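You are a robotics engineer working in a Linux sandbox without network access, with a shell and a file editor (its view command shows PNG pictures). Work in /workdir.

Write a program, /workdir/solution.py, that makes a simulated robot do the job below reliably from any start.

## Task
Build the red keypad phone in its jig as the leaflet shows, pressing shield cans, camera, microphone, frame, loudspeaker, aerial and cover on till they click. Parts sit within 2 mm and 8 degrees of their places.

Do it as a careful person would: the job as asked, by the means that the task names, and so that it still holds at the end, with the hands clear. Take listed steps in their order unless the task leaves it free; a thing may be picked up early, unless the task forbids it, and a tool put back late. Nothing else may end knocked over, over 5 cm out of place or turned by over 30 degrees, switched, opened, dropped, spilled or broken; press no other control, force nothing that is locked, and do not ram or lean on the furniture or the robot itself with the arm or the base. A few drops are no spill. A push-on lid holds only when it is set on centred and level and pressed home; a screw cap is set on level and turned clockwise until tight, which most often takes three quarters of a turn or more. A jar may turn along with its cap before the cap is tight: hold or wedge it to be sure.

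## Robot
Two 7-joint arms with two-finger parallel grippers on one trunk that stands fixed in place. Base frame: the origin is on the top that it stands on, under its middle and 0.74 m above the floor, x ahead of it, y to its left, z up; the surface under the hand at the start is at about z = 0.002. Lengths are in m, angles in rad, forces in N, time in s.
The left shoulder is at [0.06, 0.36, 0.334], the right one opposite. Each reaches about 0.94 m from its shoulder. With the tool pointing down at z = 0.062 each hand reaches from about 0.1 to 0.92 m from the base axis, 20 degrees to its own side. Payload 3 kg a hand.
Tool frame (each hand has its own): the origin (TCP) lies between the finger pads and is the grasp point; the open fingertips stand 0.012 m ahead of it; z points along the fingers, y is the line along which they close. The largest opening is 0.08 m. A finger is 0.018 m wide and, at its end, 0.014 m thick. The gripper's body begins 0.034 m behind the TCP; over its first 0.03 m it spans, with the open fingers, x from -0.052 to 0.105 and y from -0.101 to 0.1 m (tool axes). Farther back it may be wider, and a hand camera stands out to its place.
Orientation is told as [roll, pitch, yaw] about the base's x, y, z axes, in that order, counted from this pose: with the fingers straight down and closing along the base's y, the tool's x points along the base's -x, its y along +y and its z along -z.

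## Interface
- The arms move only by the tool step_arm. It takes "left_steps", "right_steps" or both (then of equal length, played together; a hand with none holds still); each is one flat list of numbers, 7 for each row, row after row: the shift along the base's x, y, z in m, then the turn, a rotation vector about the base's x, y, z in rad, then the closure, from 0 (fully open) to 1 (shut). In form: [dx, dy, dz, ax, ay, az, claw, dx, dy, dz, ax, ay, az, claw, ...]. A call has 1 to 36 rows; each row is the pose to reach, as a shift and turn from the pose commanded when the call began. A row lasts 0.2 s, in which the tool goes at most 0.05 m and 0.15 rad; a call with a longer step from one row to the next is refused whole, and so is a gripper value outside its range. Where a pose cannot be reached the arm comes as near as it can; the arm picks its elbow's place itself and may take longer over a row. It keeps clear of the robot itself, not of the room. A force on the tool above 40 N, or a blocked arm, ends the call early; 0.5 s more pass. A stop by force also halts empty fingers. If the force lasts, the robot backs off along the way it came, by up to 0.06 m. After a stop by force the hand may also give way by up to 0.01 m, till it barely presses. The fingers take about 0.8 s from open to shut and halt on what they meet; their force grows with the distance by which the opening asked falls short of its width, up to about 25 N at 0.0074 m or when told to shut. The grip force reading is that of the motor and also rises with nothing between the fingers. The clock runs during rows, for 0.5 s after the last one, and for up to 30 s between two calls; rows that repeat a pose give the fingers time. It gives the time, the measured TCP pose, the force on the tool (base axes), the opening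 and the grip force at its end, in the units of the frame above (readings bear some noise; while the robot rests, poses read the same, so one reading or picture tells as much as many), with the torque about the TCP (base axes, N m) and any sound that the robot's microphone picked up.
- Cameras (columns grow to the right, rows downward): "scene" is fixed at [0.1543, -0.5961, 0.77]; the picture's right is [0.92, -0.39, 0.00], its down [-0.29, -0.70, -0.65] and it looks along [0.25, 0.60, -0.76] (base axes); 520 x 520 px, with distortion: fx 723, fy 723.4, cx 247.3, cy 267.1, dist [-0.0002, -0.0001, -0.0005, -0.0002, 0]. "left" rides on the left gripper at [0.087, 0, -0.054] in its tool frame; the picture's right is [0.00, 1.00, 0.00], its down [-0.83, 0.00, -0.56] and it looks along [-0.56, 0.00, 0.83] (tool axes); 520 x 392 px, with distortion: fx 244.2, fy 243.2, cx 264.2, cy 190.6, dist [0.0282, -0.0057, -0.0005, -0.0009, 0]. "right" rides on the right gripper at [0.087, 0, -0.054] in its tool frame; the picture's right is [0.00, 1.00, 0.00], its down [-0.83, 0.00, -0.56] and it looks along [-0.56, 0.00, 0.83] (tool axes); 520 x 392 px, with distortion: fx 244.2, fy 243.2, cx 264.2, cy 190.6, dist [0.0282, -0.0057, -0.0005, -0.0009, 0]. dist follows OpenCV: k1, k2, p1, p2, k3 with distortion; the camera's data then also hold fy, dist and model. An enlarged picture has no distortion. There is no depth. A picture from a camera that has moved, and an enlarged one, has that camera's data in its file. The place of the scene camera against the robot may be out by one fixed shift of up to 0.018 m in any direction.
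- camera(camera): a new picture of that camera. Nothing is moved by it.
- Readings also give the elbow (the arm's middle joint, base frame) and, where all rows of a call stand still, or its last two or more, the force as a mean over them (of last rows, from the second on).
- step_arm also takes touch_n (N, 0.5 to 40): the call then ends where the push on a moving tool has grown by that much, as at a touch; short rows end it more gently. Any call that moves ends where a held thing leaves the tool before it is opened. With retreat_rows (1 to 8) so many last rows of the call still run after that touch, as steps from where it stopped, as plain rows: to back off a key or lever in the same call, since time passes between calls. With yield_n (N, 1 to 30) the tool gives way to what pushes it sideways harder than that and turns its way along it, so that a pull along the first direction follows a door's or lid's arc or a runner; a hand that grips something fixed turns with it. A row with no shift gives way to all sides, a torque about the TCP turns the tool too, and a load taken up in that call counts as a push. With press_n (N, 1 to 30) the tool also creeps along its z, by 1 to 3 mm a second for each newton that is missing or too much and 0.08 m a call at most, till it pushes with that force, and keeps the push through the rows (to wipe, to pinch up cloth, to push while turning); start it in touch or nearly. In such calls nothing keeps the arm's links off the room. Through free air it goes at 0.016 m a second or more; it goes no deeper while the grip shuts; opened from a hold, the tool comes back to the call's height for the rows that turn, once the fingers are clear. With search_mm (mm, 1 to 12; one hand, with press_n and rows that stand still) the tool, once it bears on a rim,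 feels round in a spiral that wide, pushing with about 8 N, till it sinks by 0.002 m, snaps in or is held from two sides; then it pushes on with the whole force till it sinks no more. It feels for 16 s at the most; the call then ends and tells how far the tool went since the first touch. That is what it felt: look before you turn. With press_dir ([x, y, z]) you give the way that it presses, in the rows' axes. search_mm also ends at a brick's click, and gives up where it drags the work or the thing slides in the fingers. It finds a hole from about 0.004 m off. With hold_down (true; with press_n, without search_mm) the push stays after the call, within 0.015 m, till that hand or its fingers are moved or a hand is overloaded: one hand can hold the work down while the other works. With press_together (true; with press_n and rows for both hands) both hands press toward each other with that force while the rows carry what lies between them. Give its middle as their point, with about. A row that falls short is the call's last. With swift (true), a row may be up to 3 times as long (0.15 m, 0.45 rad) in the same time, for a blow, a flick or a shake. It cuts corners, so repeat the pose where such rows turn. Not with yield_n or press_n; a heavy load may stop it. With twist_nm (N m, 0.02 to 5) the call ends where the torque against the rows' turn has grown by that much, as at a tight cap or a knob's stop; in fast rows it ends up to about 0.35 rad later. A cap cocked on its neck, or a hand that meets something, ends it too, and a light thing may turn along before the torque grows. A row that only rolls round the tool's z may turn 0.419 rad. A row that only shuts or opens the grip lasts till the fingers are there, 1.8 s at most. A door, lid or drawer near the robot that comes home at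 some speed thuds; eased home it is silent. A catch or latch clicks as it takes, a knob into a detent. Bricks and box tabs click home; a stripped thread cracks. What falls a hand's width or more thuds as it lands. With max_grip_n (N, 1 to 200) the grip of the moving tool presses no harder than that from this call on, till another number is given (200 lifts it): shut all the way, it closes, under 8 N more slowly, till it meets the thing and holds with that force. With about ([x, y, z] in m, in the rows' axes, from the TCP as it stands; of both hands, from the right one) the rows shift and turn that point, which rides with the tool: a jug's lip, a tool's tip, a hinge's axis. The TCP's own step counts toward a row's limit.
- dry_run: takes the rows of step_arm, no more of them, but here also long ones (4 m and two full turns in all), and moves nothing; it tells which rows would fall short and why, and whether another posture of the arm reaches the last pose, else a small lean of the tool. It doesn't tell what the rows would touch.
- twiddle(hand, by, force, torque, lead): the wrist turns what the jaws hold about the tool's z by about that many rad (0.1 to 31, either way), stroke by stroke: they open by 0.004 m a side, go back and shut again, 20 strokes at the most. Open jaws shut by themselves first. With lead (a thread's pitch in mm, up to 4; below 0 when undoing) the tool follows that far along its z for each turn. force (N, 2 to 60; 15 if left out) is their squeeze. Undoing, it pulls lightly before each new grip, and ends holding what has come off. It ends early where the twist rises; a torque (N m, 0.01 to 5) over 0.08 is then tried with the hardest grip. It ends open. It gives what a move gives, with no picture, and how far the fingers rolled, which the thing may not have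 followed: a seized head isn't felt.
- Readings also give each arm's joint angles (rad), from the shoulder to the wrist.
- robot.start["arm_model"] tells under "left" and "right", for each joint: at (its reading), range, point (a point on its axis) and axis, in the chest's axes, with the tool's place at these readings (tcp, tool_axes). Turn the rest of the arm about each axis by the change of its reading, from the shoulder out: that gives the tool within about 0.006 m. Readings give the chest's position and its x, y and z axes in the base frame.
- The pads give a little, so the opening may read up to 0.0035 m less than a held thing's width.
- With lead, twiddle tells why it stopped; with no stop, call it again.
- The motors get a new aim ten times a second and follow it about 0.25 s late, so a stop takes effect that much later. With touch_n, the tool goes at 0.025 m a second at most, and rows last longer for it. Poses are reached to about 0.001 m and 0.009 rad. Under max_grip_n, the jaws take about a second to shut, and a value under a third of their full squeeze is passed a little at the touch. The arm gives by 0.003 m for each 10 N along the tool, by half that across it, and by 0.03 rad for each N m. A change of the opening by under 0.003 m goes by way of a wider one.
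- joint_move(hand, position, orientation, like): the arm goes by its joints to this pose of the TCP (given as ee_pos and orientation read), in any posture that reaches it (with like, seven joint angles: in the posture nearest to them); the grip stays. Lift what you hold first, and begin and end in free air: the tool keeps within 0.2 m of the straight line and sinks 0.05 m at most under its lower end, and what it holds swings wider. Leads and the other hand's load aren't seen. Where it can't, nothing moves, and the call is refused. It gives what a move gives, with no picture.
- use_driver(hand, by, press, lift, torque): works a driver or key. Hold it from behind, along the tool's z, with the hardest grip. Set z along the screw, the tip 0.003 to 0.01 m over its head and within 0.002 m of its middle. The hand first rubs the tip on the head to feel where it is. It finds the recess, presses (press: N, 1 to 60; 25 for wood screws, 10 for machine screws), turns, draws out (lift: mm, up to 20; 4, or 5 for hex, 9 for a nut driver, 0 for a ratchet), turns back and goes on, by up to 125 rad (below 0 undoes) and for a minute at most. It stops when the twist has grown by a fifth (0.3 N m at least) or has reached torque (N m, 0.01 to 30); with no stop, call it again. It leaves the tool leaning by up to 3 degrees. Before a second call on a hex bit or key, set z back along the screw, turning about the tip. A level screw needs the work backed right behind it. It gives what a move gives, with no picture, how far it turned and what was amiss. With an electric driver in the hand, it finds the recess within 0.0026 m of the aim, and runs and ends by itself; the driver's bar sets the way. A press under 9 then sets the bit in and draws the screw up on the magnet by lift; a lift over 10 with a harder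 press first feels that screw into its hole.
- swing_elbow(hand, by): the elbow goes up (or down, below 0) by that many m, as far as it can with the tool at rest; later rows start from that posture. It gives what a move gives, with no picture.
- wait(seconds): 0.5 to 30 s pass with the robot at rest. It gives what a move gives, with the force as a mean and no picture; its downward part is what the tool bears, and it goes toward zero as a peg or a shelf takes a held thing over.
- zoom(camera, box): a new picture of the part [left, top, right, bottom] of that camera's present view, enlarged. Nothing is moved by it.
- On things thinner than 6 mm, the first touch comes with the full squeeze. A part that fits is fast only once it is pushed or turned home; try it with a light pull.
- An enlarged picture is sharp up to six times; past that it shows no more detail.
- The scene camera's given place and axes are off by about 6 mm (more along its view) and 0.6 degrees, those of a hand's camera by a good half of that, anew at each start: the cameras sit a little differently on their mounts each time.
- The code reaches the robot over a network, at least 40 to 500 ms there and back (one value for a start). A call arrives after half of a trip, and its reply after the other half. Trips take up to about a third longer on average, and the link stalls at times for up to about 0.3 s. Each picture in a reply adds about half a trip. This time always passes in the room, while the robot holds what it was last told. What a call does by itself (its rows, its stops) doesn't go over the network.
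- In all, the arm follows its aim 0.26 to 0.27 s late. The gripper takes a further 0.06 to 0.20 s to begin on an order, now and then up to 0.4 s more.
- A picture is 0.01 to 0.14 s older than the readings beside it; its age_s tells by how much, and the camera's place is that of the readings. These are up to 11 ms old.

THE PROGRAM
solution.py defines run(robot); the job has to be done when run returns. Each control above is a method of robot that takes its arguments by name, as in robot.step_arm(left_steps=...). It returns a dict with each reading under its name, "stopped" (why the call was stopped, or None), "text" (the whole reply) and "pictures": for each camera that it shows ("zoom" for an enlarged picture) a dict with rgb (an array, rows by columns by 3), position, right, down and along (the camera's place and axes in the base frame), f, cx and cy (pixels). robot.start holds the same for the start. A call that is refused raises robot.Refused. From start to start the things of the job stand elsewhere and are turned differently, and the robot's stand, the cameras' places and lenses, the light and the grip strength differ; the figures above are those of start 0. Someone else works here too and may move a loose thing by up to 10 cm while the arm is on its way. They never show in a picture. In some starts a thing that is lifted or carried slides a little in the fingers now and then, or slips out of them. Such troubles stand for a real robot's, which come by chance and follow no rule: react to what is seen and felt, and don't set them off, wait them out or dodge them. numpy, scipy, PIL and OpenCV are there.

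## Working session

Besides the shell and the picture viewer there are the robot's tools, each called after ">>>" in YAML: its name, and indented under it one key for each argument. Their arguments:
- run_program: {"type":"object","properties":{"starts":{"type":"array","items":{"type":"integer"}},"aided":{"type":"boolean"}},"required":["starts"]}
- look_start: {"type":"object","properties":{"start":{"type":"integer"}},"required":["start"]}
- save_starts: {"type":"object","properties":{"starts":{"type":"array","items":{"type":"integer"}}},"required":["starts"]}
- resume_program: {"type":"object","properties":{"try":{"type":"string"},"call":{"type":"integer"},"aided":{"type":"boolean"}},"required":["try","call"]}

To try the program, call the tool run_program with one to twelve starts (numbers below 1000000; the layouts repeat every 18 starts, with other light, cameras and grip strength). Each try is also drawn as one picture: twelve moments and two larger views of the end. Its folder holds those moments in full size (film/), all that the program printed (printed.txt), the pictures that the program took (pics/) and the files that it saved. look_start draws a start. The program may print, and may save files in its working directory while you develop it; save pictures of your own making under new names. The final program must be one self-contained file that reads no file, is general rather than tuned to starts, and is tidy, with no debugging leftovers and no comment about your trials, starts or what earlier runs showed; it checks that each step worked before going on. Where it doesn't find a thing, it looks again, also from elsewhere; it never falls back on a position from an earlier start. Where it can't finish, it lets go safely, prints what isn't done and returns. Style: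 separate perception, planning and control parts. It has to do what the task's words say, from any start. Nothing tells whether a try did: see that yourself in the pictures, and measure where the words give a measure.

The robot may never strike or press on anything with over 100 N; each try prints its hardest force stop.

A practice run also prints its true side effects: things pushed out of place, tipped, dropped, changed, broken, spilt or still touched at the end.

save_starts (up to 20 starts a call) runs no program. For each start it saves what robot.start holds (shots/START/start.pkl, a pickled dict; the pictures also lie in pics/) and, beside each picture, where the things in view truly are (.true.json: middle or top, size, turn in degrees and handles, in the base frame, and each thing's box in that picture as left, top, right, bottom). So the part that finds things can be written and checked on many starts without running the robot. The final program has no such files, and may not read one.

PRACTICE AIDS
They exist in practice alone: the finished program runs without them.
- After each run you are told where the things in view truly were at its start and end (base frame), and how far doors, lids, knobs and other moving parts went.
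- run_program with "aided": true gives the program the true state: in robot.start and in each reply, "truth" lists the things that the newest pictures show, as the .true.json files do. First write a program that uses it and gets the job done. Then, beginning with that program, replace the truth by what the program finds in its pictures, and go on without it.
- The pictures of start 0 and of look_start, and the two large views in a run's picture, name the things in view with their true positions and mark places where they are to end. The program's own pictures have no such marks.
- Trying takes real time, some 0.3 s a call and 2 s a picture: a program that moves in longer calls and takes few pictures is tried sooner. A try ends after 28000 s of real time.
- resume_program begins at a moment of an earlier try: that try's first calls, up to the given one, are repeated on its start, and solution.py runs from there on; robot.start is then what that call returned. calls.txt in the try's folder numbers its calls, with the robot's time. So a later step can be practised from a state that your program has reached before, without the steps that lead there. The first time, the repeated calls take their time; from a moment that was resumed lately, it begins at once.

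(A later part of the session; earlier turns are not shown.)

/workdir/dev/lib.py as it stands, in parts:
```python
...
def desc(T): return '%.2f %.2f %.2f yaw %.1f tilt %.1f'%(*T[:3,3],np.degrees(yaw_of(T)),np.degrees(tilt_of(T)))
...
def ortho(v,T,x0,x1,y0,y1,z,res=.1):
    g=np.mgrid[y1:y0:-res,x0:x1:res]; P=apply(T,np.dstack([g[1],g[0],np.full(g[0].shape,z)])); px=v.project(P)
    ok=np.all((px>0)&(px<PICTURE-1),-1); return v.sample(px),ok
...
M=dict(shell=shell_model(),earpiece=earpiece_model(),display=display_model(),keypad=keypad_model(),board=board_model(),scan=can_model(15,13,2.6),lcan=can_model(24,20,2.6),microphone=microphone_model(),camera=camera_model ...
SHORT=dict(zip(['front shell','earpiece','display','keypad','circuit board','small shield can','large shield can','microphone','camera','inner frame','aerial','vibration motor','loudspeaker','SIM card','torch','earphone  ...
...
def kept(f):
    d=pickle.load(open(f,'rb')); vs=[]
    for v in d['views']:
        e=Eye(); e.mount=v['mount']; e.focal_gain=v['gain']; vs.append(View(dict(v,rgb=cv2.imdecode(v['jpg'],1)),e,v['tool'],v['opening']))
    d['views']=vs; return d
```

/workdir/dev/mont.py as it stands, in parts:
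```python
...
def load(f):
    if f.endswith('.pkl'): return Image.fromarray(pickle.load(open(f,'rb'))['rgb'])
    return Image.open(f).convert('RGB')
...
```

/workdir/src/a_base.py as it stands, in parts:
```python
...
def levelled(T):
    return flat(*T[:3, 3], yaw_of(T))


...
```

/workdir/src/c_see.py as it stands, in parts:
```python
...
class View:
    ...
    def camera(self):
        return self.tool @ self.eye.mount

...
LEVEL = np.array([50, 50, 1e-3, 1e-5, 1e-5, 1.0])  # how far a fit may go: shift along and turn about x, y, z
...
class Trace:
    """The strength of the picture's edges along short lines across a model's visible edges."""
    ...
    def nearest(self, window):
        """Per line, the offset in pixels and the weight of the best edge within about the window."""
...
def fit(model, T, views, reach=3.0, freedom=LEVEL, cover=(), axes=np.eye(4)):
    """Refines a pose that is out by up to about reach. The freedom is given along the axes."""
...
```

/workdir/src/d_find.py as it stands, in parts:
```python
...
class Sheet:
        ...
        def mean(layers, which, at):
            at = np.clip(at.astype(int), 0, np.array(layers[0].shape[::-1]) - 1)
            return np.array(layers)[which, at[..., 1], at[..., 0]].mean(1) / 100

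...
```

```bash
cd /workdir; cat src/h_job.py; cat src/e_kin.py
```

```text
# ======================================================================================
# The job
# ======================================================================================

WALLS = (425.0, 525.0)  # the far and the left wall are no nearer than this to the jig's middle
LEAFLET = 170.0  # nor is the leaflet's foot
CLICK_RISE = 1.5  # a part lies this much higher before it has clicked


class Builder:
    def __init__(self, robot):
        self.link, self.room, self.bench = Link(robot), Room(), Bench()
        self.arms = Arms(self.link, self.room)

    # ---------------------------------------------------------------- looking round

    def assume_room(self, far_wall, left_wall, leaflet):
        slope = LEAFLET_SLOPE * (self.room.ground[..., 0] - leaflet)
        self.room.furnish(far_wall, left_wall, np.clip(slope, 0, TALLEST))

    def overview(self, x, y):
        """A wide picture of the bench round the spot, and enlarged ones."""
        choice = station(self.arms.free(), x, y)
        if choice is None:
            raise Trouble("no hand gets to a place to look from")
        hand = self.arms.use(choice[0])
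        hand.set_opening(FULL_OPENING)
        hand.go(choice[1])
        return hand.overview()

    @staticmethod
    def sheet(tiles):
        return Sheet(tiles, tiles[0].camera[:3, 3] + [10, 0, 0], np.array([220, 300]), 0.55)

    def survey(self):
        """Finds the jig, looks at the whole bench, calibrates the cameras, and finds all that lies there."""
        left, right = (hand.tool[1, 3] for hand in self.arms.hands)
        for hand in self.arms.hands:
            hand.shift((min(0, 400 - hand.tool[0, 3]), 0, 380 - hand.tool[2, 3]))
        self.assume_room(690, max(left + 150, 530), 430)
        self.arms.choose_parking((300, (left + right) / 2))
        looks = []
        for aside in (50, -200, 250, 50):
            look = self.attempt(self.overview, 250, (left + right) / 2 + aside)
            looks += [look] if look else []
            if look and self.bench.find_jig([self.sheet(look[1])]):
                break
        else:
            raise Trouble("the jig is not to be seen")
        x, y = self.bench.jig.pose[:2, 3]
        self.assume_room(x + WALLS[0], y + WALLS[1], x + LEAFLET)
        self.arms.choose_parking((x, y))
        looks += filter(None, [self.attempt(self.overview, x + dx, y + dy) for dx, dy in STATIONS[:-1]])
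        for hand in sorted(self.arms.hands, key=lambda hand: hand.reluctance):
            self.calibrate(hand)
        self.bench.take_stock([self.sheet(tiles) for _, tiles in looks])
        self.bench.ground = Ground([wide for wide, _ in looks])
        heights = self.bench.ground.tall_things(self.bench.things(), self.room.ground)
        self.room.furnish(x + WALLS[0], y + WALLS[1], heights)
        return True

    def look_at_jig(self, hand, T):
        self.arms.use(hand).go(T)
        if not len(hand.eye.blues):
            hand.zoom(PICTURE / 2, 1)
        return hand.look(self.bench.jig.pose[:3, 3] + 10 * UP, 75)

    def calibrate(self, hand):
        jig = self.bench.jig
        self.arms.free()
        views = list(filter(None, [self.attempt(self.look_at_jig, hand, T) for T in calibration_poses(hand, jig)]))
        result = calibrate(jig.model, jig.pose, views) if len(views) > 2 else None
        log("calibrated", hand.side, len(views), result and (desc(result.pose), "sup %.2f" % result.support), (inverse(NOMINAL_MOUNT) @ hand.eye.mount)[:3, 3], 1000 * rotvec(inverse(NOMINAL_MOUNT) @ hand.eye.mount), "%.4f" % hand.eye.focal_gain, np.std(hand.eye.differences or [[0]], axis=0)[:3])
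        keep("calibration_" + hand.side, views, jig=jig.pose)
        if result and result.support > 0.5:
            jig.pose = result.pose
        else:
            self.arms.unfit.append(hand)
            hand.reluctance += 20

    def search(self, part):
        """Looks for a part that is not where it was thought to be: near there first, then everywhere."""
        middle = self.bench.jig.pose[:2, 3]
        near = middle if part.pose is None else part.pose[:2, 3]
        sheets = []
        for spot in sorted(middle + np.array(STATIONS), key=lambda spot: np.linalg.norm(spot - near)):
            look = self.attempt(self.overview, *spot)
            if look:
                sheets.insert(0, self.sheet(look[1]))
                if self.bench.find_part(part, sheets[:1], 0.5):
                    return
        if not self.bench.find_part(part, sheets, 0.2):
            raise Trouble(f"the {part.name} is not to be seen")

    # ---------------------------------------------------------------- measuring

    def look_down(self, hand, point, yaw):
        T = vantage(hand, point, yaw, 205, 0.17)
        if T is None:
            raise Trouble(f"the {hand.side} hand cannot look there")
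        hand.go(T)

    @staticmethod
    def look_at(hand, part, T, spare=3.0):
        return hand.look(apply(T, (0, 0, part.model.size[2] / 2)), min(1.1 * part.model.radius + spare, 70 + spare))

    def pin_down(self, part, hand, yaw):
        """Measures a loose part from two sides. Returns the pictures; None if it lies elsewhere."""
        model, thought = part.model, part.pose
        hand.set_opening(FULL_OPENING)
        self.look_down(hand, thought[:3, 3], yaw)
        views = [self.look_at(hand, part, thought, 14)]
        leads = sightings(model, [close_sheet(views[0], model, thought, 16)], thought[2, 3])
        log("   steep", ["%.2f" % score for score, _ in leads], leads and desc(inverse(thought) @ leads[0][1]))
        if leads and leads[0][0] > 0.12:
            T = model.turned_to(leads[0][1], yaw_of(thought))
            side_view = vantage(hand, T[:3, 3], yaw, 115, 0.7)
            if side_view is None:
                raise Trouble(f"the {hand.side} hand cannot look at the {part.name}")
            hand.go(side_view)
            views.append(self.look_at(hand, part, T, 10))
            cover = self.bench.neighbours(part, T)
            result = measure(model, T, views, cover)
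            log("   found", desc(result.pose), "sup %.2f like %.2f" % (result.support, result.likeness))
            keep("found_" + part.name, views, T=T, result=result.pose)
            if result.score > 0.4:
                under = depths_in(self.bench.things(but=[part]), self.bench.ground, model.rim(result.pose) * [1, 1, 0])
                T = laid_flat(model, result.pose, views, (part.rest, np.median(under)), cover)
                part.pose = model.turned_to(T, yaw_of(thought))
                return views
        else:
            keep("missing_" + part.name, views, T=thought)
        if part.leads:
            part.pose = part.leads.pop(0)
        else:
            self.search(part)
        return None

    def inspect(self, hand, part, with_hosts):
        """Measures a part that has been let go at its place."""
        near, wide = [], []
        hand.rise()
        hand.set_opening(FULL_OPENING)
        for steep in (False, True):
            if steep:
                self.look_down(hand, part.place[:3, 3], hand.yaw)
            near.append(self.look_at(hand, part, part.place, 6))
            if with_hosts:
                wide.append(hand.look(raised(self.bench.jig.pose, 20)[:3, 3], 62) if part.model.radius < 60 else near[-1])
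        part.pose = None
        if with_hosts:
            self.bench.measure_hosts(wide)
        result = measure(part.model, part.place, near[::-1], self.bench.neighbours(part, part.place))
        part.pose = result.pose
        off = inverse(part.place) @ part.model.turned_to(part.pose, yaw_of(part.place))
        log("   RESULT", part.name, off[:3, 3], np.degrees(rotvec(off)), "misfit %.2f %.2f" % misfit(part), "sup %.2f like %.2f" % (result.support, result.likeness))
        keep("set_" + part.name, near + wide, place=part.place, result=result.pose, cover=[(p.name, p.pose) for p in self.bench.parts if p.fitted])
        if result.score < 0.3:
            part.pose = part.place
            raise Trouble(f"the {part.name} is not seen at its place")
        return wide

    def in_hand(self, hand, part, held):
        """The part's pose in the tool's frame."""
        view = self.look_at(hand, part, hand.tool @ held)
        result = measure_held(part.model, view, held)
        log("   held", (inverse(held) @ result.pose)[:3, 3], np.degrees(rotvec(inverse(held) @ result.pose)), "sup %.2f" % result.support, "w %.2f" % hand.opening)
        keep("held_" + part.name, [view], held=held, result=result.pose)
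        return result.pose

    # ---------------------------------------------------------------- handling

    def pick(self, part, grasp):
        """Grips and lifts the part; returns its pose in the tool's frame."""
        hand, tool = grasp.hand, grasp.tool_at(part.pose)
        part.failed_grasps.append(tool)
        hand.go(hover(tool), tool)
        hand.set_opening(grasp.opening)
        hand.move_near(backed(tool, 8))
        hand.settle(tool, 0.6, 0.3 if part.model.patches[0].z < 4.2 else 0.6)
        view = self.look_at(hand, part, part.pose)
        cover = self.bench.neighbours(part, part.pose)
        last = fit(part.model, part.pose, [view], 1.5, LEVEL, cover, part.pose)
        log("   before grip", (inverse(part.pose) @ last.pose)[:3, 3], "sup %.2f" % last.support, "F %.1f" % hand.push)
        if last.support < 0.4 or apart(last.pose, part.pose) > 1.6:
            keep("moved_" + part.name, [view], T=part.pose)
            raise Trouble(f"the {part.name} has moved")
        lying = last.pose
        held = inverse(grasp.hold) if grasp.opening > 80 else inverse(view.tool) @ lying @ flat(0, 0, 0, grasp.turn)
        hand.set_opening(grasp.width - grasp.squeeze, rows=8)
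        hand.move_near(backed(hand.tool, 10))
        if not hand.holds(grasp.width, grasp.squeeze):
            raise Trouble(f"the {part.name} is not in the fingers")
        hand.planner.carry(part.model.rim(held)[::4])
        if part.tray and lying[2, 3] > 10 and not covers(self.bench.jig.model, self.bench.jig.pose, lying[:3, 3]):
            self.bench.stands.append((part.model, at_height(levelled(lying), 13.3 - part.model.size[2])))
        return held

    def lay(self, part, grasp, held, goal):
        """Carries the part to the goal and lets it go."""
        hand, things = grasp.hand, self.bench.things(but=[part])

        def release():
            return release_pose(part, grasp, held, goal, things, self.bench.ground)

        try:
            hand.rise()
            held = self.in_hand(hand, part, held)
            hand.go(hover(release()), release())
            hand.move_near(raised(release(), 5))
            held = self.in_hand(hand, part, held)
            hand.settle(release(), 0.3, 0.5)
            log("   release at", (inverse(goal) @ release() @ held)[:3, 3], "F %.1f" % hand.push)
        finally:
            part.pose = hand.tool @ held @ flat(0, 0, 0, -grasp.turn)
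        hand.set_opening(grasp.width + SPARE - 1)
        hand.planner.carry()
        hand.move_near(raised(hand.tool, 12))

    def carry(self, part, grasp, goal):
        """Takes the part to the goal. If that fails while it is still in the fingers, it is laid back."""
        origin = part.pose @ flat(0, 0, 0, grasp.turn)
        held = self.pick(part, grasp)
        try:
            self.lay(part, grasp, held, goal)
        except Trouble:
            if grasp.hand.holds(grasp.width, grasp.squeeze):
                self.lay(part, grasp, held, origin)
            raise
        part.failed_grasps.pop()

    def plan(self, part, goal, leaning=False):
        return best_grasp(part, part.pose, goal, self.arms.free(), self.bench.things(but=[part]), self.bench.ground, leaning)

    def plan_aside(self, part):
        """A grasp and a free place on the mat from which the part can be fitted."""
        things, ground, tried = self.bench.things(but=[part]), self.bench.ground, []
        if self.plan(part, None, leaning=True):
            for goal in free_places(part, part.place, self.bench.things(), ground, self.room):
                if len(tried) > 24:
                    break
                if all(apart(goal, T) > 50 or abs(wrap(yaw_of(goal) - yaw_of(T))) > 1 for T in tried):
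                    tried.append(goal)
                    onward = best_grasp(part, goal, part.place, self.arms.free(), things, ground)
                    grasp = onward and self.plan(part, goal, leaning=True)
                    if grasp:
                        return grasp, goal
        return None, None

    def move(self, part, aside=False):
        """Takes the part to its place, or else to the mat. Returns the hand if it has gone to its place."""
        views = None
        for _ in range(8):
            if part.pose is None:
                self.search(part)
            grasp, goal = None if aside else self.plan(part, part.place), part.place
            direct = grasp is not None
            if not direct:
                grasp, goal = self.plan_aside(part)
            log("  plan", part.name, desc(part.pose), "direct" if direct else "aside", grasp and (grasp.hand.side, grasp.grip.axis, "cost %.1f open %.0f turn %.0f" % (grasp.cost, grasp.opening, np.degrees(grasp.turn)), desc(grasp.hold @ grasp.skew @ FINGERS_DOWN)))
            if views and not grasp:
                goal = roomier_place(part, self.bench.things(but=[part]), self.bench.ground)
                if goal is None or apart(goal, part.pose) + abs(wrap(yaw_of(goal) - yaw_of(part.pose))) < 0.05:
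                    raise Trouble(f"there is no way to grip the {part.name}")
                log("  slide to", desc(goal))
                return self.slide(part, goal)
            if views and grasp.hand.eye is views[0].eye:
                self.arms.use(grasp.hand)
                self.carry(part, grasp, goal)
                return grasp.hand if direct else None
            views = self.pin_down(part, *self.onlooker(part, grasp))
        raise Trouble(f"the {part.name} cannot be pinned down")

    def onlooker(self, part, grasp):
        """The hand that is to measure the part, and its yaw."""
        if grasp:
            return self.arms.use(grasp.hand), yaw_of(grasp.tool_at(part.pose) @ FINGERS_DOWN)
        options = [(hand.reluctance, hand, vantage(hand, part.pose[:3, 3], 0.0, 115, 0.7)) for hand in self.arms.free()]
        choice = cheapest([option for option in options if option[2] is not None])
        if choice is None:
            raise Trouble(f"the {part.name} is out of reach")
        return self.arms.use(choice[0]), yaw_of(choice[1] @ FINGERS_DOWN)

    def reach_for(self, spot, axis):
        """Brings the shut fingers of a hand just over the spot."""
        choice = fingertip_on(self.arms.free(), spot, axis)
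        if choice is None:
            raise Trouble("no hand gets there")
        hand, T = choice
        self.arms.use(hand).go(hover(T), T)
        hand.set_opening(0)
        hand.move_near(T)
        return hand

    def slide(self, part, goal):
        """Slides the part to the goal under the shut fingers."""
        start = levelled(part.pose)
        hand = self.reach_for(raised(start, part.model.size[2]), np.argmax(part.model.size[:2]))
        hand.drag(goal[:3, 3] - start[:3, 3], wrap(yaw_of(goal) - yaw_of(start)))
        part.pose = goal

    def press(self, part):
        """Presses the part home with the shut fingers. Tells whether it clicked."""
        hand = self.reach_for(raised(part.place, CLICK_RISE) @ pose(part.press.spot), part.press.axis)
        clicked = hand.press(part.press.force)
        hand.shift((0, 0, 8), pace=4)
        return hand, clicked

    def install(self, part):
        """One try at getting the part into its place. True once it is there."""
        if part.pose is None:
            self.search(part)
        blocker = self.bench.blocker(part)
        if blocker:
            self.move(blocker, aside=True)
            return False
        heard = len(self.link.sounds)
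        hand = self.move(part)
        if hand is None:
            return False
        self.inspect(hand, part, with_hosts=not part.press)
        sideways, up = misfit(part)
        if sideways > 1.2 or up > 1.3 + CLICK_RISE * bool(part.press):
            raise Trouble(f"the {part.name} has not gone into its place")
        if part.press:
            clicked = "snap" in self.link.sounds[heard:]
            if not clicked:
                hand, clicked = self.press(part)
            self.inspect(hand, part, with_hosts=True)
            if not clicked:
                raise Trouble(f"the {part.name} has not clicked")
        part.fitted = True
        if part.model.radius > 60:
            part.pose = at_height(levelled(part.pose), part.place[2, 3])
        return True

    def attempt(self, step, *arguments):
        """Runs a step. If it runs into trouble, the hands let go and the result is None."""
        try:
            return step(*arguments)
        except Trouble as trouble:
            print(trouble)
            for hand in self.arms.hands:
                hand.let_go()
            return None

    def build(self):
        for part in self.bench.loose():
            log("==", part.name, "clock", self.link.reply["clock"])
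            if not any(self.attempt(self.install, part) for _ in range(8)):
                return

    def finish(self):
        for hand in self.arms.hands:
            self.attempt(self.arms.park, hand)
        missing = [part.name for part in self.bench.loose()]
        print("Not fitted: " + ", ".join(missing) if missing else "The phone is built.")
        log("sounds", self.link.sounds, "clock", self.link.reply["clock"])


def run(robot):
    builder = Builder(robot)
    if builder.attempt(builder.survey):
        builder.build()
    builder.finish()
# ======================================================================================
# Planning: arm kinematics
# ======================================================================================


def turn_about(axis, angle):
    """Rotation matrices (n, 3, 3) about unit axes (n, 3) by angles (n)."""
    K = np.cross(np.eye(3), axis[..., None, :])
    s, c = np.sin(angle)[..., None, None], np.cos(angle)[..., None, None]
    return np.eye(3) + s * K + (1 - c) * (K @ K)


def angle_about(axis, a, b):
    """Angle about the axis that takes a to b; both stand square to it."""
    return np.arctan2(np.sum(axis * np.cross(a, b), -1), np.sum(a * b, -1))


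class Kinematics:
    """Forward and closed-form inverse kinematics of one arm, from the robot's arm model."""

    def __init__(self, model, chest):
        self.at = np.array(model["at"])
        self.limits = np.array(model["range"])
        self.axes = unit(np.array(model["axis"]))
        self.points = apply(chest, 1000 * np.array(model["point"]))
        self.axes = self.axes @ chest[:3, :3].T
        self.tool = np.eye(4)
        self.tool[:3, :3] = Rotation.from_matrix(np.array(model["tool_axes"]).T).as_matrix()
        self.tool[:3, 3] = 1000 * np.array(model["tcp"])
        self.tool = chest @ self.tool
        shoulder, upper, elbow, wrist, _, flange = self.points[1:]
        self.shoulder = shoulder
        self.upper_arm, self.forearm = np.linalg.norm(elbow - shoulder), np.linalg.norm(wrist - elbow)
        along = self.tool[:3, 2]
        self.wrist_back = (self.tool[:3, 3] - wrist) @ along
        aside = self.tool[:3, 3] - wrist - self.wrist_back * along
        self.wrist_aside = np.linalg.norm(aside)
        upper_axis = unit(upper - shoulder)
        fore_axis = self.axes[4] * np.sign(self.axes[4] @ (elbow - wrist))
        self.upper_offset = np.arccos(upper_axis @ unit(elbow - shoulder))
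        self.fore_offset = np.arccos(fore_axis @ unit(elbow - wrist))
        plane = np.cross(fore_axis, shoulder - wrist)
        natural = [upper_axis, plane, fore_axis, np.cross(along, aside), along]
        self.signs = [np.sign(a @ b) for a, b in zip(self.axes[2:], natural)]

    def forward(self, q):
        """Joint points (n, 7, 3), joint axes (n, 7, 3) and tool poses (n, 4, 4) for angles (n, 7)."""
        q = np.atleast_2d(q)
        R, t = np.tile(np.eye(3), (len(q), 1, 1)), np.zeros((len(q), 3))
        points, axes = [], []
        for i in range(7):
            points.append(R @ self.points[i] + t)
            axes.append(R @ self.axes[i])
            R = turn_about(axes[i], q[:, i] - self.at[i]) @ R
            t = points[i] - R @ self.points[i]
        tools = np.tile(np.eye(4), (len(q), 1, 1))
        tools[:, :3, :3], tools[:, :3, 3] = R @ self.tool[:3, :3], R @ self.tool[:3, 3] + t
        return np.stack(points, 1), np.stack(axes, 1), tools

    def postures(self, T, steps=120):
        """All joint angles (n, 7) within the limits that reach T, sampled round the tool's axis."""
        phi = np.tile(np.linspace(0, 2 * np.pi, steps, endpoint=False), 4)[:, None]
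        branch = np.tile(np.repeat([1.0, -1.0], steps), 2)[:, None]
        flip = np.repeat([1.0, -1.0], 2 * steps)[:, None]
        along = np.broadcast_to(T[:3, 2], (len(phi), 3))
        aside = np.cos(phi) * T[:3, 0] + np.sin(phi) * T[:3, 1]
        wrist = T[:3, 3] - self.wrist_back * along - self.wrist_aside * aside
        span = np.linalg.norm(self.shoulder - wrist, axis=1, keepdims=True)
        back = (self.shoulder - wrist) / span
        a, b = self.upper_arm, self.forearm
        with np.errstate(invalid="ignore"):
            at_wrist = np.arccos((b * b + span**2 - a * a) / (2 * b * span)) + self.fore_offset
            at_shoulder = np.arccos((a * a + span**2 - b * b) / (2 * a * span)) + self.upper_offset
            u, v = np.sum(back * aside, 1, keepdims=True), np.sum(back * along, 1, keepdims=True)
            lean = np.arctan2(v, u) + branch * np.arccos(np.cos(at_wrist) / np.hypot(u, v))
        fore = np.cos(lean) * aside + np.sin(lean) * along
        plane = unit(np.cross(fore, back))
        upper = -np.cos(at_shoulder) * back + np.sin(at_shoulder) * np.cross(back, plane)
        wanted = [s * w for s, w in zip(self.signs, [upper, plane, fore, np.cross(along, aside), along])]
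        wanted = [flip * unit(np.cross(self.axes[0], upper))] + wanted + [T[:3, 0]]
        held = list(self.axes[1:]) + [self.tool[:3, 0]]
        R, q = np.tile(np.eye(3), (len(phi), 1, 1)), np.zeros((len(phi), 7))
        for i in range(7):
            axis = R @ self.axes[i]
            angle = angle_about(axis, R @ held[i], wanted[i])
            R = turn_about(axis, angle) @ R
            middle = self.limits[i].mean()
            q[:, i] = middle + wrap(self.at[i] + angle - middle)
        return q[self.joint_room(q) > 0]

    def joint_room(self, q):
        """How far the joint nearest to a limit stands from it."""
        return np.minimum(q - self.limits[:, 0], self.limits[:, 1] - q).min(-1)
```

```bash
cd /workdir; ls runs/039_start0/ runs/032_start0 | head -120; grep -E "RESULT|host" runs/039_start0/printed.txt | head -80; ls tmp | head -100
```

```text
runs/032_start0:
001_calibration_right.pkl
002_calibration_left.pkl
003_found_front_shell.pkl
004_held_front_shell.pkl
005_held_front_shell.pkl
006_set_front_shell.pkl
007_found_earpiece.pkl
008_held_earpiece.pkl
009_held_earpiece.pkl
010_set_earpiece.pkl
011_found_display.pkl
012_held_display.pkl
013_held_display.pkl
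014_set_display.pkl
015_found_keypad.pkl
016_held_keypad.pkl
017_held_keypad.pkl
018_set_keypad.pkl
019_found_circuit_board.pkl
020_held_circuit_board.pkl
021_held_circuit_board.pkl
022_set_circuit_board.pkl
023_found_small_shield_can.pkl
024_held_small_shield_can.pkl
025_held_small_shield_can.pkl
026_set_small_shield_can.pkl
027_set_small_shield_can.pkl
028_found_large_shield_can.pkl
029_found_large_shield_can.pkl
030_found_large_shield_can.pkl
031_found_large_shield_can.pkl
032_found_large_shield_can.pkl
033_found_large_shield_can.pkl
calls.txt
film
film.png
pics
printed.txt
solution.py
state_0107.pk
state_0138.pk
state_0172.pk
state_0210.pk
state_0246.pk
state_0278.pk
state_0333.pk
state_0340.pk
state_0346.pk
state_0352.pk
state_0358.pk
state_0364.pk

runs/039_start0/:
001_found_large_shield_can.pkl
002_held_large_shield_can.pkl
003_held_large_shield_can.pkl
004_found_large_shield_can.pkl
005_held_large_shield_can.pkl
006_held_large_shield_can.pkl
007_set_large_shield_can.pkl
008_set_large_shield_can.pkl
009_found_microphone.pkl
010_held_microphone.pkl
011_held_microphone.pkl
012_set_microphone.pkl
013_set_microphone.pkl
014_found_camera.pkl
015_held_camera.pkl
016_held_camera.pkl
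017_set_camera.pkl
018_found_camera.pkl
019_held_camera.pkl
020_held_camera.pkl
021_set_camera.pkl
022_set_camera.pkl
023_found_inner_frame.pkl
024_held_inner_frame.pkl
025_held_inner_frame.pkl
026_set_inner_frame.pkl
027_set_inner_frame.pkl
028_found_aerial.pkl
029_held_aerial.pkl
030_held_aerial.pkl
031_set_aerial.pkl
032_set_aerial.pkl
033_found_vibration_motor.pkl
034_held_vibration_motor.pkl
035_held_vibration_motor.pkl
036_set_vibration_motor.pkl
037_found_loudspeaker.pkl
038_held_loudspeaker.pkl
039_held_loudspeaker.pkl
040_set_loudspeaker.pkl
041_set_loudspeaker.pkl
042_found_SIM_card.pkl
043_held_SIM_card.pkl
044_held_SIM_card.pkl
045_set_SIM_card.pkl
046_found_torch.pkl
047_held_torch.pkl
048_held_torch.pkl
049_set_torch.pkl
050_found_earphone_jack.pkl
051_held_earphone_jack.pkl
052_held_earphone_jack.pkl
053_set_earphone_jack.pkl
054_found_battery.pkl
055_held_battery.pkl
056_held_battery.pkl
057_set_battery.pkl
058_found_back_cover.pkl
059_held_back_cover.pkl
060_held_back_cover.pkl
061_set_back_cover.pkl
062_set_back_cover.pkl
calls.txt
film
film.png
pics
   RESULT large shield can [ 0.26 -0.84  0.83] [ 0.1  -0.61  0.24] misfit 0.91 0.97 sup 0.87 like 1.00
   host front shell -0.03 -0.50 0.07 yaw -0.0 tilt 0.0 sup 0.82 vis 0.35 z 11.24
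   host circuit board -0.01 -1.04 -0.08 yaw 0.1 tilt 0.0 sup 0.72 vis 0.66 z 16.87
   RESULT large shield can [ 0.08  0.16 -0.21] [-0.01 -0.53  0.06] misfit 0.18 -0.10 sup 0.93 like 1.00
   RESULT microphone [ 0.11  0.68 -0.78] [ 3.45 -1.   -3.6 ] misfit 0.77 -0.52 sup 0.68 like 0.80
   host front shell -0.37 -0.12 -0.44 yaw 0.1 tilt 0.0 sup 0.81 vis 0.33 z 11.56
   host circuit board -0.14 -0.38 0.26 yaw 0.1 tilt 0.0 sup 0.70 vis 0.68 z 17.26
   RESULT microphone [-0.09  0.37  0.49] [ 3.14  0.2  -2.23] misfit 0.41 0.69 sup 0.83 like 0.89
   RESULT camera [-0.04 -1.24  0.57] [-4.13  0.78 -2.32] misfit 1.23 0.92 sup 0.67 like 0.99
   RESULT camera [-0.29 -1.24  0.54] [-4.81  1.73  1.32] misfit 1.18 1.02 sup 0.69 like 0.99
   host front shell 0.26 -0.27 -0.70 yaw -0.1 tilt 0.0 sup 0.85 vis 0.33 z 11.30
   host circuit board -0.07 0.12 0.09 yaw 0.1 tilt 0.0 sup 0.74 vis 0.61 z 17.09
   RESULT camera [0.03 0.29 0.03] [-2.22  0.27 -0.  ] misfit 0.36 0.21 sup 0.67 like 0.99
   RESULT inner frame [-0.02  0.61  1.12] [0.2  0.07 0.24] misfit 0.73 1.36 sup 0.70 like 0.99
   host front shell -0.19 -0.12 -0.84 yaw 0.2 tilt 0.0 sup 0.74 vis 0.32 z 11.16
   host circuit board -0.20 0.49 0.51 yaw -0.1 tilt 0.0 sup 0.47 vis 0.73 z 17.51
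   RESULT inner frame [-0.21  0.52 -0.36] [ 0.38 -0.14  0.32] misfit 0.73 0.10 sup 0.71 like 0.99
   RESULT aerial [0.28 0.09 1.72] [-1.07  0.61 -0.15] misfit 0.35 2.00 sup 0.75 like 1.00
   host front shell -0.16 0.62 -0.51 yaw -0.1 tilt 0.0 sup 0.88 vis 0.10 z 11.49
   host inner frame -0.07 0.04 -0.31 yaw 0.2 tilt 0.0 sup 0.75 vis 0.47 z 17.79
   RESULT aerial [0.03 0.32 0.59] [-0.01  0.   -0.34] misfit 0.38 0.59 sup 0.75 like 1.00
   host front shell 0.34 -0.05 -0.35 yaw -0.2 tilt 0.0 sup 0.76 vis 0.18 z 11.65
   host inner frame 0.27 0.11 -0.35 yaw -0.1 tilt 0.0 sup 0.75 vis 0.74 z 17.75
   RESULT vibration motor [-0.56  0.28  0.33] [-0.1  -0.33 -0.  ] misfit 0.63 0.36 sup 0.93 like 0.99
   RESULT loudspeaker [0.3  0.33 0.91] [-0.73 -0.32 -0.  ] misfit 0.46 1.08 sup 0.84 like 0.98
   host front shell -0.64 0.30 0.31 yaw -0.0 tilt 0.0 sup 0.72 vis 0.18 z 12.31
   host inner frame -0.06 -0.14 -0.60 yaw 0.2 tilt 0.0 sup 0.72 vis 0.71 z 17.50
   RESULT loudspeaker [ 0.43  0.13 -0.44] [-0.61 -0.01  0.  ] misfit 0.45 -0.31 sup 0.77 like 0.97
   host front shell 0.58 -0.36 -0.04 yaw -0.0 tilt 0.0 sup 0.78 vis 0.19 z 11.96
   host inner frame 0.00 -0.05 -0.08 yaw -0.2 tilt 0.0 sup 0.74 vis 0.73 z 18.02
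   RESULT SIM card [ 0.2   0.43 -0.13] [-0.14 -0.5   0.54] misfit 0.54 -0.03 sup 0.79 like 0.99
   host front shell 0.15 -1.00 -1.51 yaw 0.1 tilt 0.0 sup 0.86 vis 0.16 z 10.49
   host inner frame 0.12 0.46 -0.33 yaw -0.1 tilt 0.0 sup 0.70 vis 0.64 z 17.77
   RESULT torch [-0.79  0.09  0.18] [1.11 1.24 0.1 ] misfit 0.74 0.37 sup 0.71 like 0.90
   host front shell 0.18 0.81 -0.23 yaw 0.2 tilt 0.0 sup 0.80 vis 0.10 z 11.77
   host inner frame 0.08 -0.28 -0.52 yaw 0.0 tilt 0.0 sup 0.73 vis 0.49 z 17.58
   RESULT earphone jack [-0.91  0.03 -0.12] [0.86 0.09 0.19] misfit 0.91 -0.02 sup 0.85 like 0.97
   host front shell -0.56 0.01 -0.53 yaw -0.2 tilt 0.0 sup 0.86 vis 0.16 z 11.47
   host inner frame -0.35 -0.71 -0.07 yaw -0.1 tilt 0.0 sup 0.59 vis 0.64 z 18.03
   RESULT battery [0.18 0.74 0.13] [ 0.65  0.13 -0.1 ] misfit 0.76 0.48 sup 0.84 like 0.96
   RESULT back cover [-0.14  0.59  0.19] [0.03 1.96 0.16] misfit 0.68 1.15 sup 0.88 like 0.98
   host front shell -0.49 -0.12 0.20 yaw -0.1 tilt 0.0 sup 0.54 vis 0.18 z 12.20
   RESULT back cover [ 0.77  0.51 -0.76] [ 0.13 -0.1   0.3 ] misfit 1.09 -0.58 sup 0.88 like 0.97
a.png
arm.py
b.png
det0.pkl
det1.pkl
det10.pkl
det11.pkl
det12.pkl
det13.pkl
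det14.pkl
det15.pkl
det16.pkl
det17.pkl
det2.pkl
det3.pkl
det4.pkl
det5.pkl
det6.pkl
det7.pkl
det8.pkl
det9.pkl
e.py
r.py
room0.pkl
room1.pkl
room10.pkl
room11.pkl
room12.pkl
room13.pkl
room14.pkl
room15.pkl
room16.pkl
room17.pkl
room2.pkl
room3.pkl
room4.pkl
room5.pkl
room5_0.pkl
room5_1.pkl
room5_10.pkl
room5_11.pkl
room5_12.pkl
room5_13.pkl
room5_14.pkl
room5_15.pkl
room5_16.pkl
room5_17.pkl
room5_2.pkl
room5_3.pkl
room5_4.pkl
room5_5.pkl
room5_6.pkl
room5_7.pkl
room5_8.pkl
room5_9.pkl
room6.pkl
room7.pkl
room8.pkl
room9.pkl
scenes0.png
scenes1.png
scenes2.png
t.py
t2.py
things0.pkl
things1.pkl
things10.pkl
things11.pkl
things12.pkl
things13.pkl
things14.pkl
things15.pkl
things16.pkl
things17.pkl
things2.pkl
things3.pkl
things4.pkl
things5.pkl
things6.pkl
things7.pkl
things8.pkl
things9.pkl
```

```bash
cd /workdir; python -c "
import json,glob
f=glob.glob('shots/0/pics/*scene*.true.json')+glob.glob('shots/0/*true.json'); print(f)
d=json.load(open(f[0])); print(json.dumps(d)[:1500])"; tail -30 runs/039_start0/printed.txt; cat dev/show.py dev/mont.py
```

```text
['shots/0/pics/000_scene.true.json']
{"time_s": 0.0, "things": [{"name": "front shell", "centre": [0.536, 0.316, 0.006], "size": [0.054, 0.128, 0.008], "yaw": -115.0, "tilt": 0, "foot_top_z": [0.002, 0.01], "box": [210, 98, 288, 123]}, {"name": "keypad", "centre": [0.234, 0.167, 0.015], "size": [0.05, 0.047, 0.005], "yaw": -111.0, "tilt": 0, "foot_top_z": [0.013, 0.018], "box": [77, 202, 113, 229]}, {"name": "display", "centre": [0.267, 0.24, 0.015], "size": [0.043, 0.059, 0.003], "yaw": -118.0, "tilt": 0, "foot_top_z": [0.013, 0.016], "box": [81, 168, 126, 189]}, {"name": "earpiece", "centre": [0.33, -0.062, 0.015], "size": [0.015, 0.007, 0.003], "yaw": -91.0, "tilt": 0, "foot_top_z": [0.013, 0.016], "box": [212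, 309, 220, 319]}, {"name": "circuit board", "centre": [0.3, 0.315, 0.015], "size": [0.05, 0.124, 0.004], "yaw": -112.0, "tilt": 0, "foot_top_z": [0.013, 0.017], "box": [135, 140, 152, 154]}, {"name": "vibration motor", "centre": [0.282, -0.153, 0.015], "size": [0.01, 0.01, 0.003], "yaw": -91.0, "tilt": 0, "foot_top_z": [0.013, 0.016], "box": [202, 379, 210, 388]}, {"name": "earphone jack", "centre": [0.281, -0.197, 0.016], "size": [0.007, 0.013, 0.005], "yaw": -91.0, "tilt": 0, "foot_top_z": [0.013, 0.018], "box": [213, 409, 225, 419]}, {"name": "torch module", "centre": [0.236, -0.058, 0.016], "size": [0.01, 0.009, 0.006], "yaw": -91.0, "tilt": 0, "foot_top_z": [0.013, 0.019], "box": [140, 330, 149, 340]}, {"name": "sim card", "centre": [0.233, -0.184, 0.013], "size": [0.015, 0.025, 0.001], "yaw": -91.
  plan battery 419.85 -308.07 2.00 yaw 176.0 tilt 0.0 direct ('left', 0, 'cost 2.0 open 45 turn 0', '0.00 0.00 15.60 yaw 90.0 tilt 0.0')
   steep ['0.63', '0.08', '0.04'] -1.35 0.77 0.00 yaw -0.0 tilt 0.0
   found 421.23 -309.00 1.89 yaw 175.9 tilt 0.3 sup 0.86 like 0.95
  plan battery 421.29 -308.91 2.00 yaw 175.8 tilt 0.0 direct ('left', 0, 'cost 2.1 open 45 turn 0', '0.00 0.00 15.60 yaw 90.0 tilt 0.0')
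   before grip [0.19 0.24 0.  ] sup 0.85 F 0.4
   held [-0.13  0.81 -0.36] [0.75 0.18 0.34] sup 0.87 w 39.30
   held [ 0.09 -1.01  0.75] [-0.57  0.06 -0.08] sup 0.87 w 39.30
   release at [-0.    0.    0.56] F 0.0
   host front shell -0.56 0.01 -0.53 yaw -0.2 tilt 0.0 sup 0.86 vis 0.16 z 11.47
   host inner frame -0.35 -0.71 -0.07 yaw -0.1 tilt 0.0 sup 0.59 vis 0.64 z 18.03
   RESULT battery [0.18 0.74 0.13] [ 0.65  0.13 -0.1 ] misfit 0.76 0.48 sup 0.84 like 0.96
== back cover clock 865.6
 -- try back cover call 897 real 559
  plan back cover 446.65 -95.40 2.00 yaw -38.7 tilt 0.0 direct ('left', 0, 'cost 0.3 open 59 turn 0', '0.00 0.00 16.30 yaw 90.0 tilt 0.0')
   steep ['0.51'] 0.53 -0.65 0.00 yaw -0.1 tilt 0.0
   found 446.74 -96.20 2.04 yaw -38.8 tilt 0.3 sup 0.90 like 0.99
  plan back cover 446.83 -96.08 2.00 yaw -38.7 tilt 0.0 direct ('left', 0, 'cost 0.3 open 59 turn 0', '0.00 0.00 16.30 yaw -90.0 tilt 0.0')
   before grip [-0.39  0.16 -0.  ] sup 0.90 F 0.4
   held [-0.22 -0.28 -0.16] [-0.18  0.69 -0.34] sup 0.79 w 53.60
   held [ 0.32 -0.55 -0.45] [-0.22 -0.25  0.02] sup 0.81 w 53.60
   release at [-0. -0.  0.] F 1.8
   RESULT back cover [-0.14  0.59  0.19] [0.03 1.96 0.16] misfit 0.68 1.15 sup 0.88 like 0.98
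    press z 32.90 F -0.1 []
    press z 32.10 F 1.2 []
      heard snap at call 939 step_arm
    press z 31.10 F 1.3 ['snap']
   host front shell -0.49 -0.12 0.20 yaw -0.1 tilt 0.0 sup 0.54 vis 0.18 z 12.20
   RESULT back cover [ 0.77  0.51 -0.76] [ 0.13 -0.1   0.3 ] misfit 1.09 -0.58 sup 0.88 like 0.97
The phone is built.
sounds ['snap', 'snap', 'snap', 'snap', 'snap', 'snap', 'snap', 'snap'] clock 921.6
import sys; sys.path.insert(0,'/workdir/dev')
from lib import *
cols=int(sys.argv[1]); size=int(sys.argv[2]); ims=[]
for f in sys.argv[3:]:
    p=pickle.load(open(f,'rb')); im=np.ascontiguousarray(p['rgb']); im=(255*(im/255.)**.8).astype('u1'); im=cv2.resize(im,(size,size*392//520),interpolation=cv2.INTER_AREA)
    cv2.putText(im,f.split('/')[-1][:-4],(3,14),0,.5,(255,255,0),1); ims.append(im)
while len(ims)%cols: ims.append(ims[0]*0)
Image.fromarray(np.vstack([np.hstack(ims[i:i+cols]) for i in range(0,len(ims),cols)])).save('/workdir/tmp/a.png')
import sys,pickle,numpy as np
from PIL import Image, ImageDraw
def load(f):
    if f.endswith('.pkl'): return Image.fromarray(pickle.load(open(f,'rb'))['rgb'])
    return Image.open(f).convert('RGB')
def mont(fs,out,cols=3,sz=520,labels=None):
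    ims=[load(f) if isinstance(f,str) else Image.fromarray(f) for f in fs]
    ims=[i.resize((int(i.width*sz/max(i.size)),int(i.height*sz/max(i.size))),Image.LANCZOS) for i in ims]
    h=max(i.height for i in ims); w=max(i.width for i in ims)
    im=Image.new('RGB',(w*min(cols,len(ims)),h*((len(ims)+cols-1)//cols)))
    for k,i in enumerate(ims):
        l=labels[k] if labels else (fs[k].split('/')[-1] if isinstance(fs[k],str) else '')
        ImageDraw.Draw(i).text((3,3),l,fill=(255,255,0))
        im.paste(i,(w*(k%cols),h*(k//cols)))
    im.save(out)
if __name__=='__main__':
    mont(sys.argv[3:],'/workdir/tmp/a.png',int(sys.argv[1]),int(sys.argv[2]))
```

```bash
cd /workdir; cat > tmp/t.py <<'E'
exec(open('/workdir/dev/lib.py').read())
ims=[]
for f,i in (('027_set_inner_frame',1),('032_set_aerial',3)):
    d=kept(f'runs/039_start0/{f}.pkl'); v=d['views'][i]
    T=dict(d['cover']).get('inner frame',d['result'])
    r=fit(M['frame'],T,[v],1.0,LEVEL); T=r.pose; print(desc(T),r.support,v.camera[:3,3])
    im,ok=ortho(v,T,-27,27,5,65,6.3,.07)
    im=np.uint8(255*(np.clip(np.exp(im)-20,0,110)/110)**.9*ok[...,None]).copy()
    for p in M['frame'].patches:
        pts=np.c_[(p.outline[:,0]+27)/.07,(65-p.outline[:,1])/.07]
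        cv2.polylines(im,[np.int32(pts*16)],True,(0,255,0),1,cv2.LINE_AA,4)
    ims.append(im)
Image.fromarray(np.hstack(ims)).save('tmp/a.png')
E
python tmp/t.py
```

```text
314.85 19.72 17.74 yaw -89.4 tilt 0.4 0.6987910574018448 [351.25  20.   226.96]
314.85 19.60 18.10 yaw -89.4 tilt 0.0 0.7506845233775243 [297.26  18.8  230.65]
```

View /workdir/tmp/a.png

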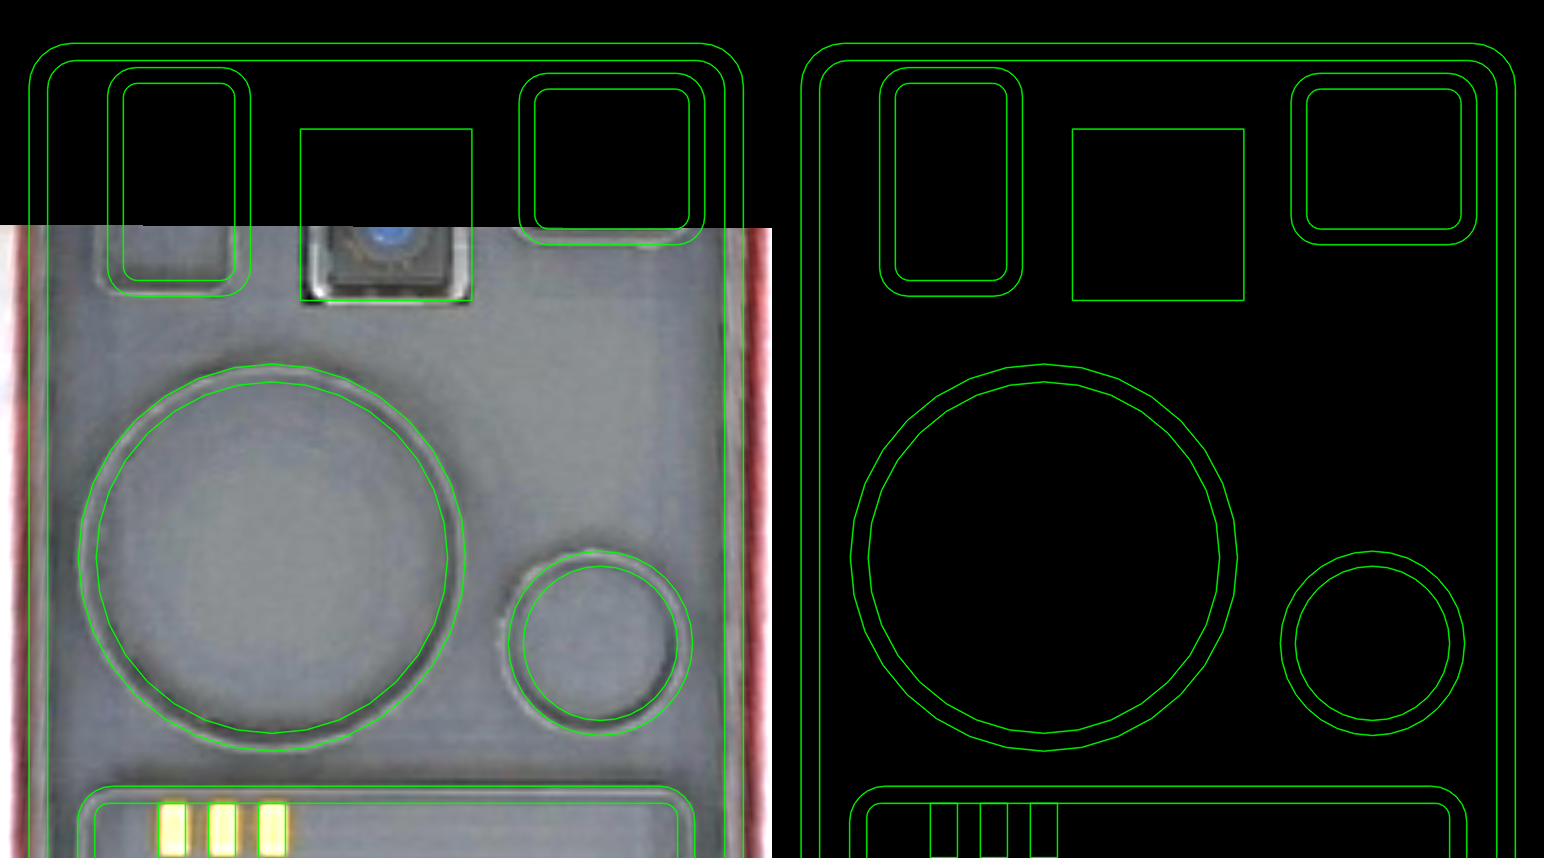

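```bash
cd /workdir; cat > dev/patchfit.py <<'E'
# per-patch refit of a host model: shift x,y,z and growth
exec(open('/workdir/dev/lib.py').read())
def patchfit(model,items,groups):
    out={}
    for name,idx in groups.items():
        A,b,W=[],[],[]
        for v,T,cover in items:
            t=Trace(model,T,v,1.4,cover); sel=np.isin(model.owners[t.index],idx)
            if sel.sum()<4: continue
            o,w=t.nearest(0.9); J=t.jacobian[:,:3]@T[:3,:3]
            grow=np.sum(J*model.normals[t.index],1)
            A.append(np.c_[J,grow][sel]*t.pixel_size); b.append(o[sel]*t.pixel_size); W.append(w[sel])
        if not A: continue
        A,b,W=np.vstack(A),np.concatenate(b),np.concatenate(W); x=np.zeros(4)
        for _ in range(10):
            w=W/(1+((b-A@x)/.25)**2); x=np.linalg.solve(A.T*w@A+np.diag([.01,.01,.5,.01]),A.T*w@b)
        print('%-12s dx %.2f dy %.2f dz %.2f grow %.2f  n %d w %.2f'%(name,*x,len(b),w.mean()))
E
cat > tmp/t.py <<'E'
exec(open('/workdir/dev/patchfit.py').read())
m=M['frame']; items=[]
for f in sorted(glob.glob('runs/039_start0/0[2-5]*_set_*.pkl'))+glob.glob('runs/039_start0/023*'):
    d=kept(f); cov=dict(d.get('cover',[]))
    if 'inner frame' not in cov and 'inner_frame' not in f: continue
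    if '026' in f: continue
    T=cov.get('inner frame',d['result'])
    cover=[(M[SHORT[n]],P) for n,P in cov.items() if n!='inner frame' and P is not None]
    if 'inner_frame' not in f: cover.append((M[SHORT[f.split('_set_')[1][:-4].replace('_',' ')]],d['result']))
    vs=d['views'][:2] if 'inner_frame' in f else d['views'][2:]
    for v in vs:
        r=fit(m,levelled(T),[v],1.0,LEVEL,cover); print(f[16:],desc(r.pose),'%.2f %.2f'%(r.support,r.visible),v.camera[:3,3]); items.append((v,r.pose,cover))
names='outer inner jack_o jack_i torch_o torch_i spk_o spk_i mot_o mot_i bat_o bat_i aer_o aer_i camwin simwin tri g1 g2 g3'.split()
patchfit(m,items,{n:[i] for i,n in enumerate(names)})
E
python tmp/t.py
```

```text
027_set_inner_frame.pkl 314.66 19.71 17.74 yaw -89.3 tilt 0.0 0.72 0.76 [402.46  21.11 112.35]
027_set_inner_frame.pkl 314.82 19.71 17.74 yaw -89.3 tilt 0.0 0.69 0.68 [351.25  20.   226.96]
032_set_aerial.pkl 314.93 19.80 18.10 yaw -89.3 tilt 0.0 0.75 0.55 [349.57  19.71 112.15]
032_set_aerial.pkl 314.85 19.60 18.10 yaw -89.4 tilt 0.0 0.75 0.35 [297.26  18.8  230.65]
036_set_vibration_motor.pkl 314.97 19.75 18.10 yaw -89.4 tilt 0.0 0.74 0.67 [334.51  93.87 107.26]
036_set_vibration_motor.pkl 314.91 19.54 18.10 yaw -89.2 tilt 0.0 0.73 0.79 [334.31  42.17 230.86]
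041_set_loudspeaker.pkl 314.67 20.08 18.10 yaw -89.2 tilt 0.0 0.71 0.63 [338.99 116.45 112.37]
041_set_loudspeaker.pkl 315.15 19.48 18.10 yaw -89.4 tilt 0.0 0.71 0.76 [340.09  64.45 230.97]
045_set_SIM_card.pkl 314.65 19.59 18.10 yaw -89.4 tilt 0.0 0.75 0.69 [289.36 107.56 108.27]
045_set_SIM_card.pkl 314.79 19.57 18.10 yaw -89.3 tilt 0.0 0.73 0.75 [291.64  56.56 229.37]
049_set_torch.pkl 315.59 19.44 18.10 yaw -89.4 tilt 0.0 0.71 0.65 [456.94   6.2  106.37]
049_set_torch.pkl 314.67 19.34 18.10 yaw -89.3 tilt 0.0 0.70 0.68 [406.24   5.2  231.06]
053_set_earphone_jack.pkl 314.70 19.39 18.10 yaw -89.4 tilt 0.0 0.74 0.57 [278.12  33.01 106.86]
053_set_earphone_jack.pkl 314.89 19.44 18.10 yaw -89.1 tilt 0.0 0.68 0.40 [329.71  33.92 230.15]
057_set_battery.pkl 314.05 19.81 18.10 yaw -89.3 tilt 0.0 0.70 0.47 [207.24  18.43 107.47]
057_set_battery.pkl 314.35 19.66 18.10 yaw -89.4 tilt 0.0 0.72 0.53 [257.92  18.63 230.36]
023_found_inner_frame.pkl 440.16 155.52 1.40 yaw -2.1 tilt 0.0 0.75 0.69 [441.42 192.97 211.16]
023_found_inner_frame.pkl 440.19 155.48 1.40 yaw -2.2 tilt 0.0 0.75 0.77 [444.95 254.59 120.85]
outer        dx 0.01 dy -0.01 dz -0.50 grow -0.02  n 2213 w 0.44
inner        dx 0.01 dy -0.07 dz 0.07 grow -0.10  n 1748 w 0.70
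jack_o       dx -0.24 dy 0.30 dz -0.37 grow -0.19  n 268 w 0.29
jack_i       dx -0.32 dy -0.08 dz -0.37 grow 0.16  n 150 w 0.42
torch_o      dx -0.47 dy 0.08 dz -0.07 grow -0.18  n 235 w 0.37
torch_i      dx -0.30 dy 0.01 dz -0.03 grow 0.07  n 106 w 0.42
spk_o        dx -0.15 dy 0.23 dz -0.13 grow -0.23  n 551 w 0.46
spk_i        dx -0.03 dy 0.06 dz 0.19 grow -0.05  n 230 w 0.36
mot_o        dx -0.18 dy 0.04 dz -0.15 grow -0.17  n 268 w 0.41
mot_i        dx 0.01 dy 0.03 dz -0.28 grow 0.10  n 78 w 0.36
bat_o        dx 0.02 dy 0.07 dz 0.06 grow -0.00  n 1021 w 0.70
bat_i        dx -0.01 dy -0.01 dz 0.00 grow 0.02  n 961 w 0.35
aer_o        dx 0.11 dy -0.04 dz -0.07 grow -0.07  n 461 w 0.46
aer_i        dx 0.04 dy 0.03 dz -0.67 grow 0.01  n 149 w 0.55
camwin       dx 0.01 dy -0.09 dz 0.29 grow -0.11  n 283 w 0.55
simwin       dx -0.05 dy 0.05 dz -0.10 grow -0.10  n 476 w 0.66
tri          dx 0.12 dy 0.05 dz 0.16 grow 0.05  n 180 w 0.80
g1           dx 0.02 dy -0.08 dz -0.00 grow -0.02  n 148 w 0.91
g2           dx 0.02 dy -0.08 dz 0.00 grow -0.02  n 148 w 0.91
g3           dx 0.01 dy -0.08 dz 0.01 grow -0.02  n 148 w 0.92
```

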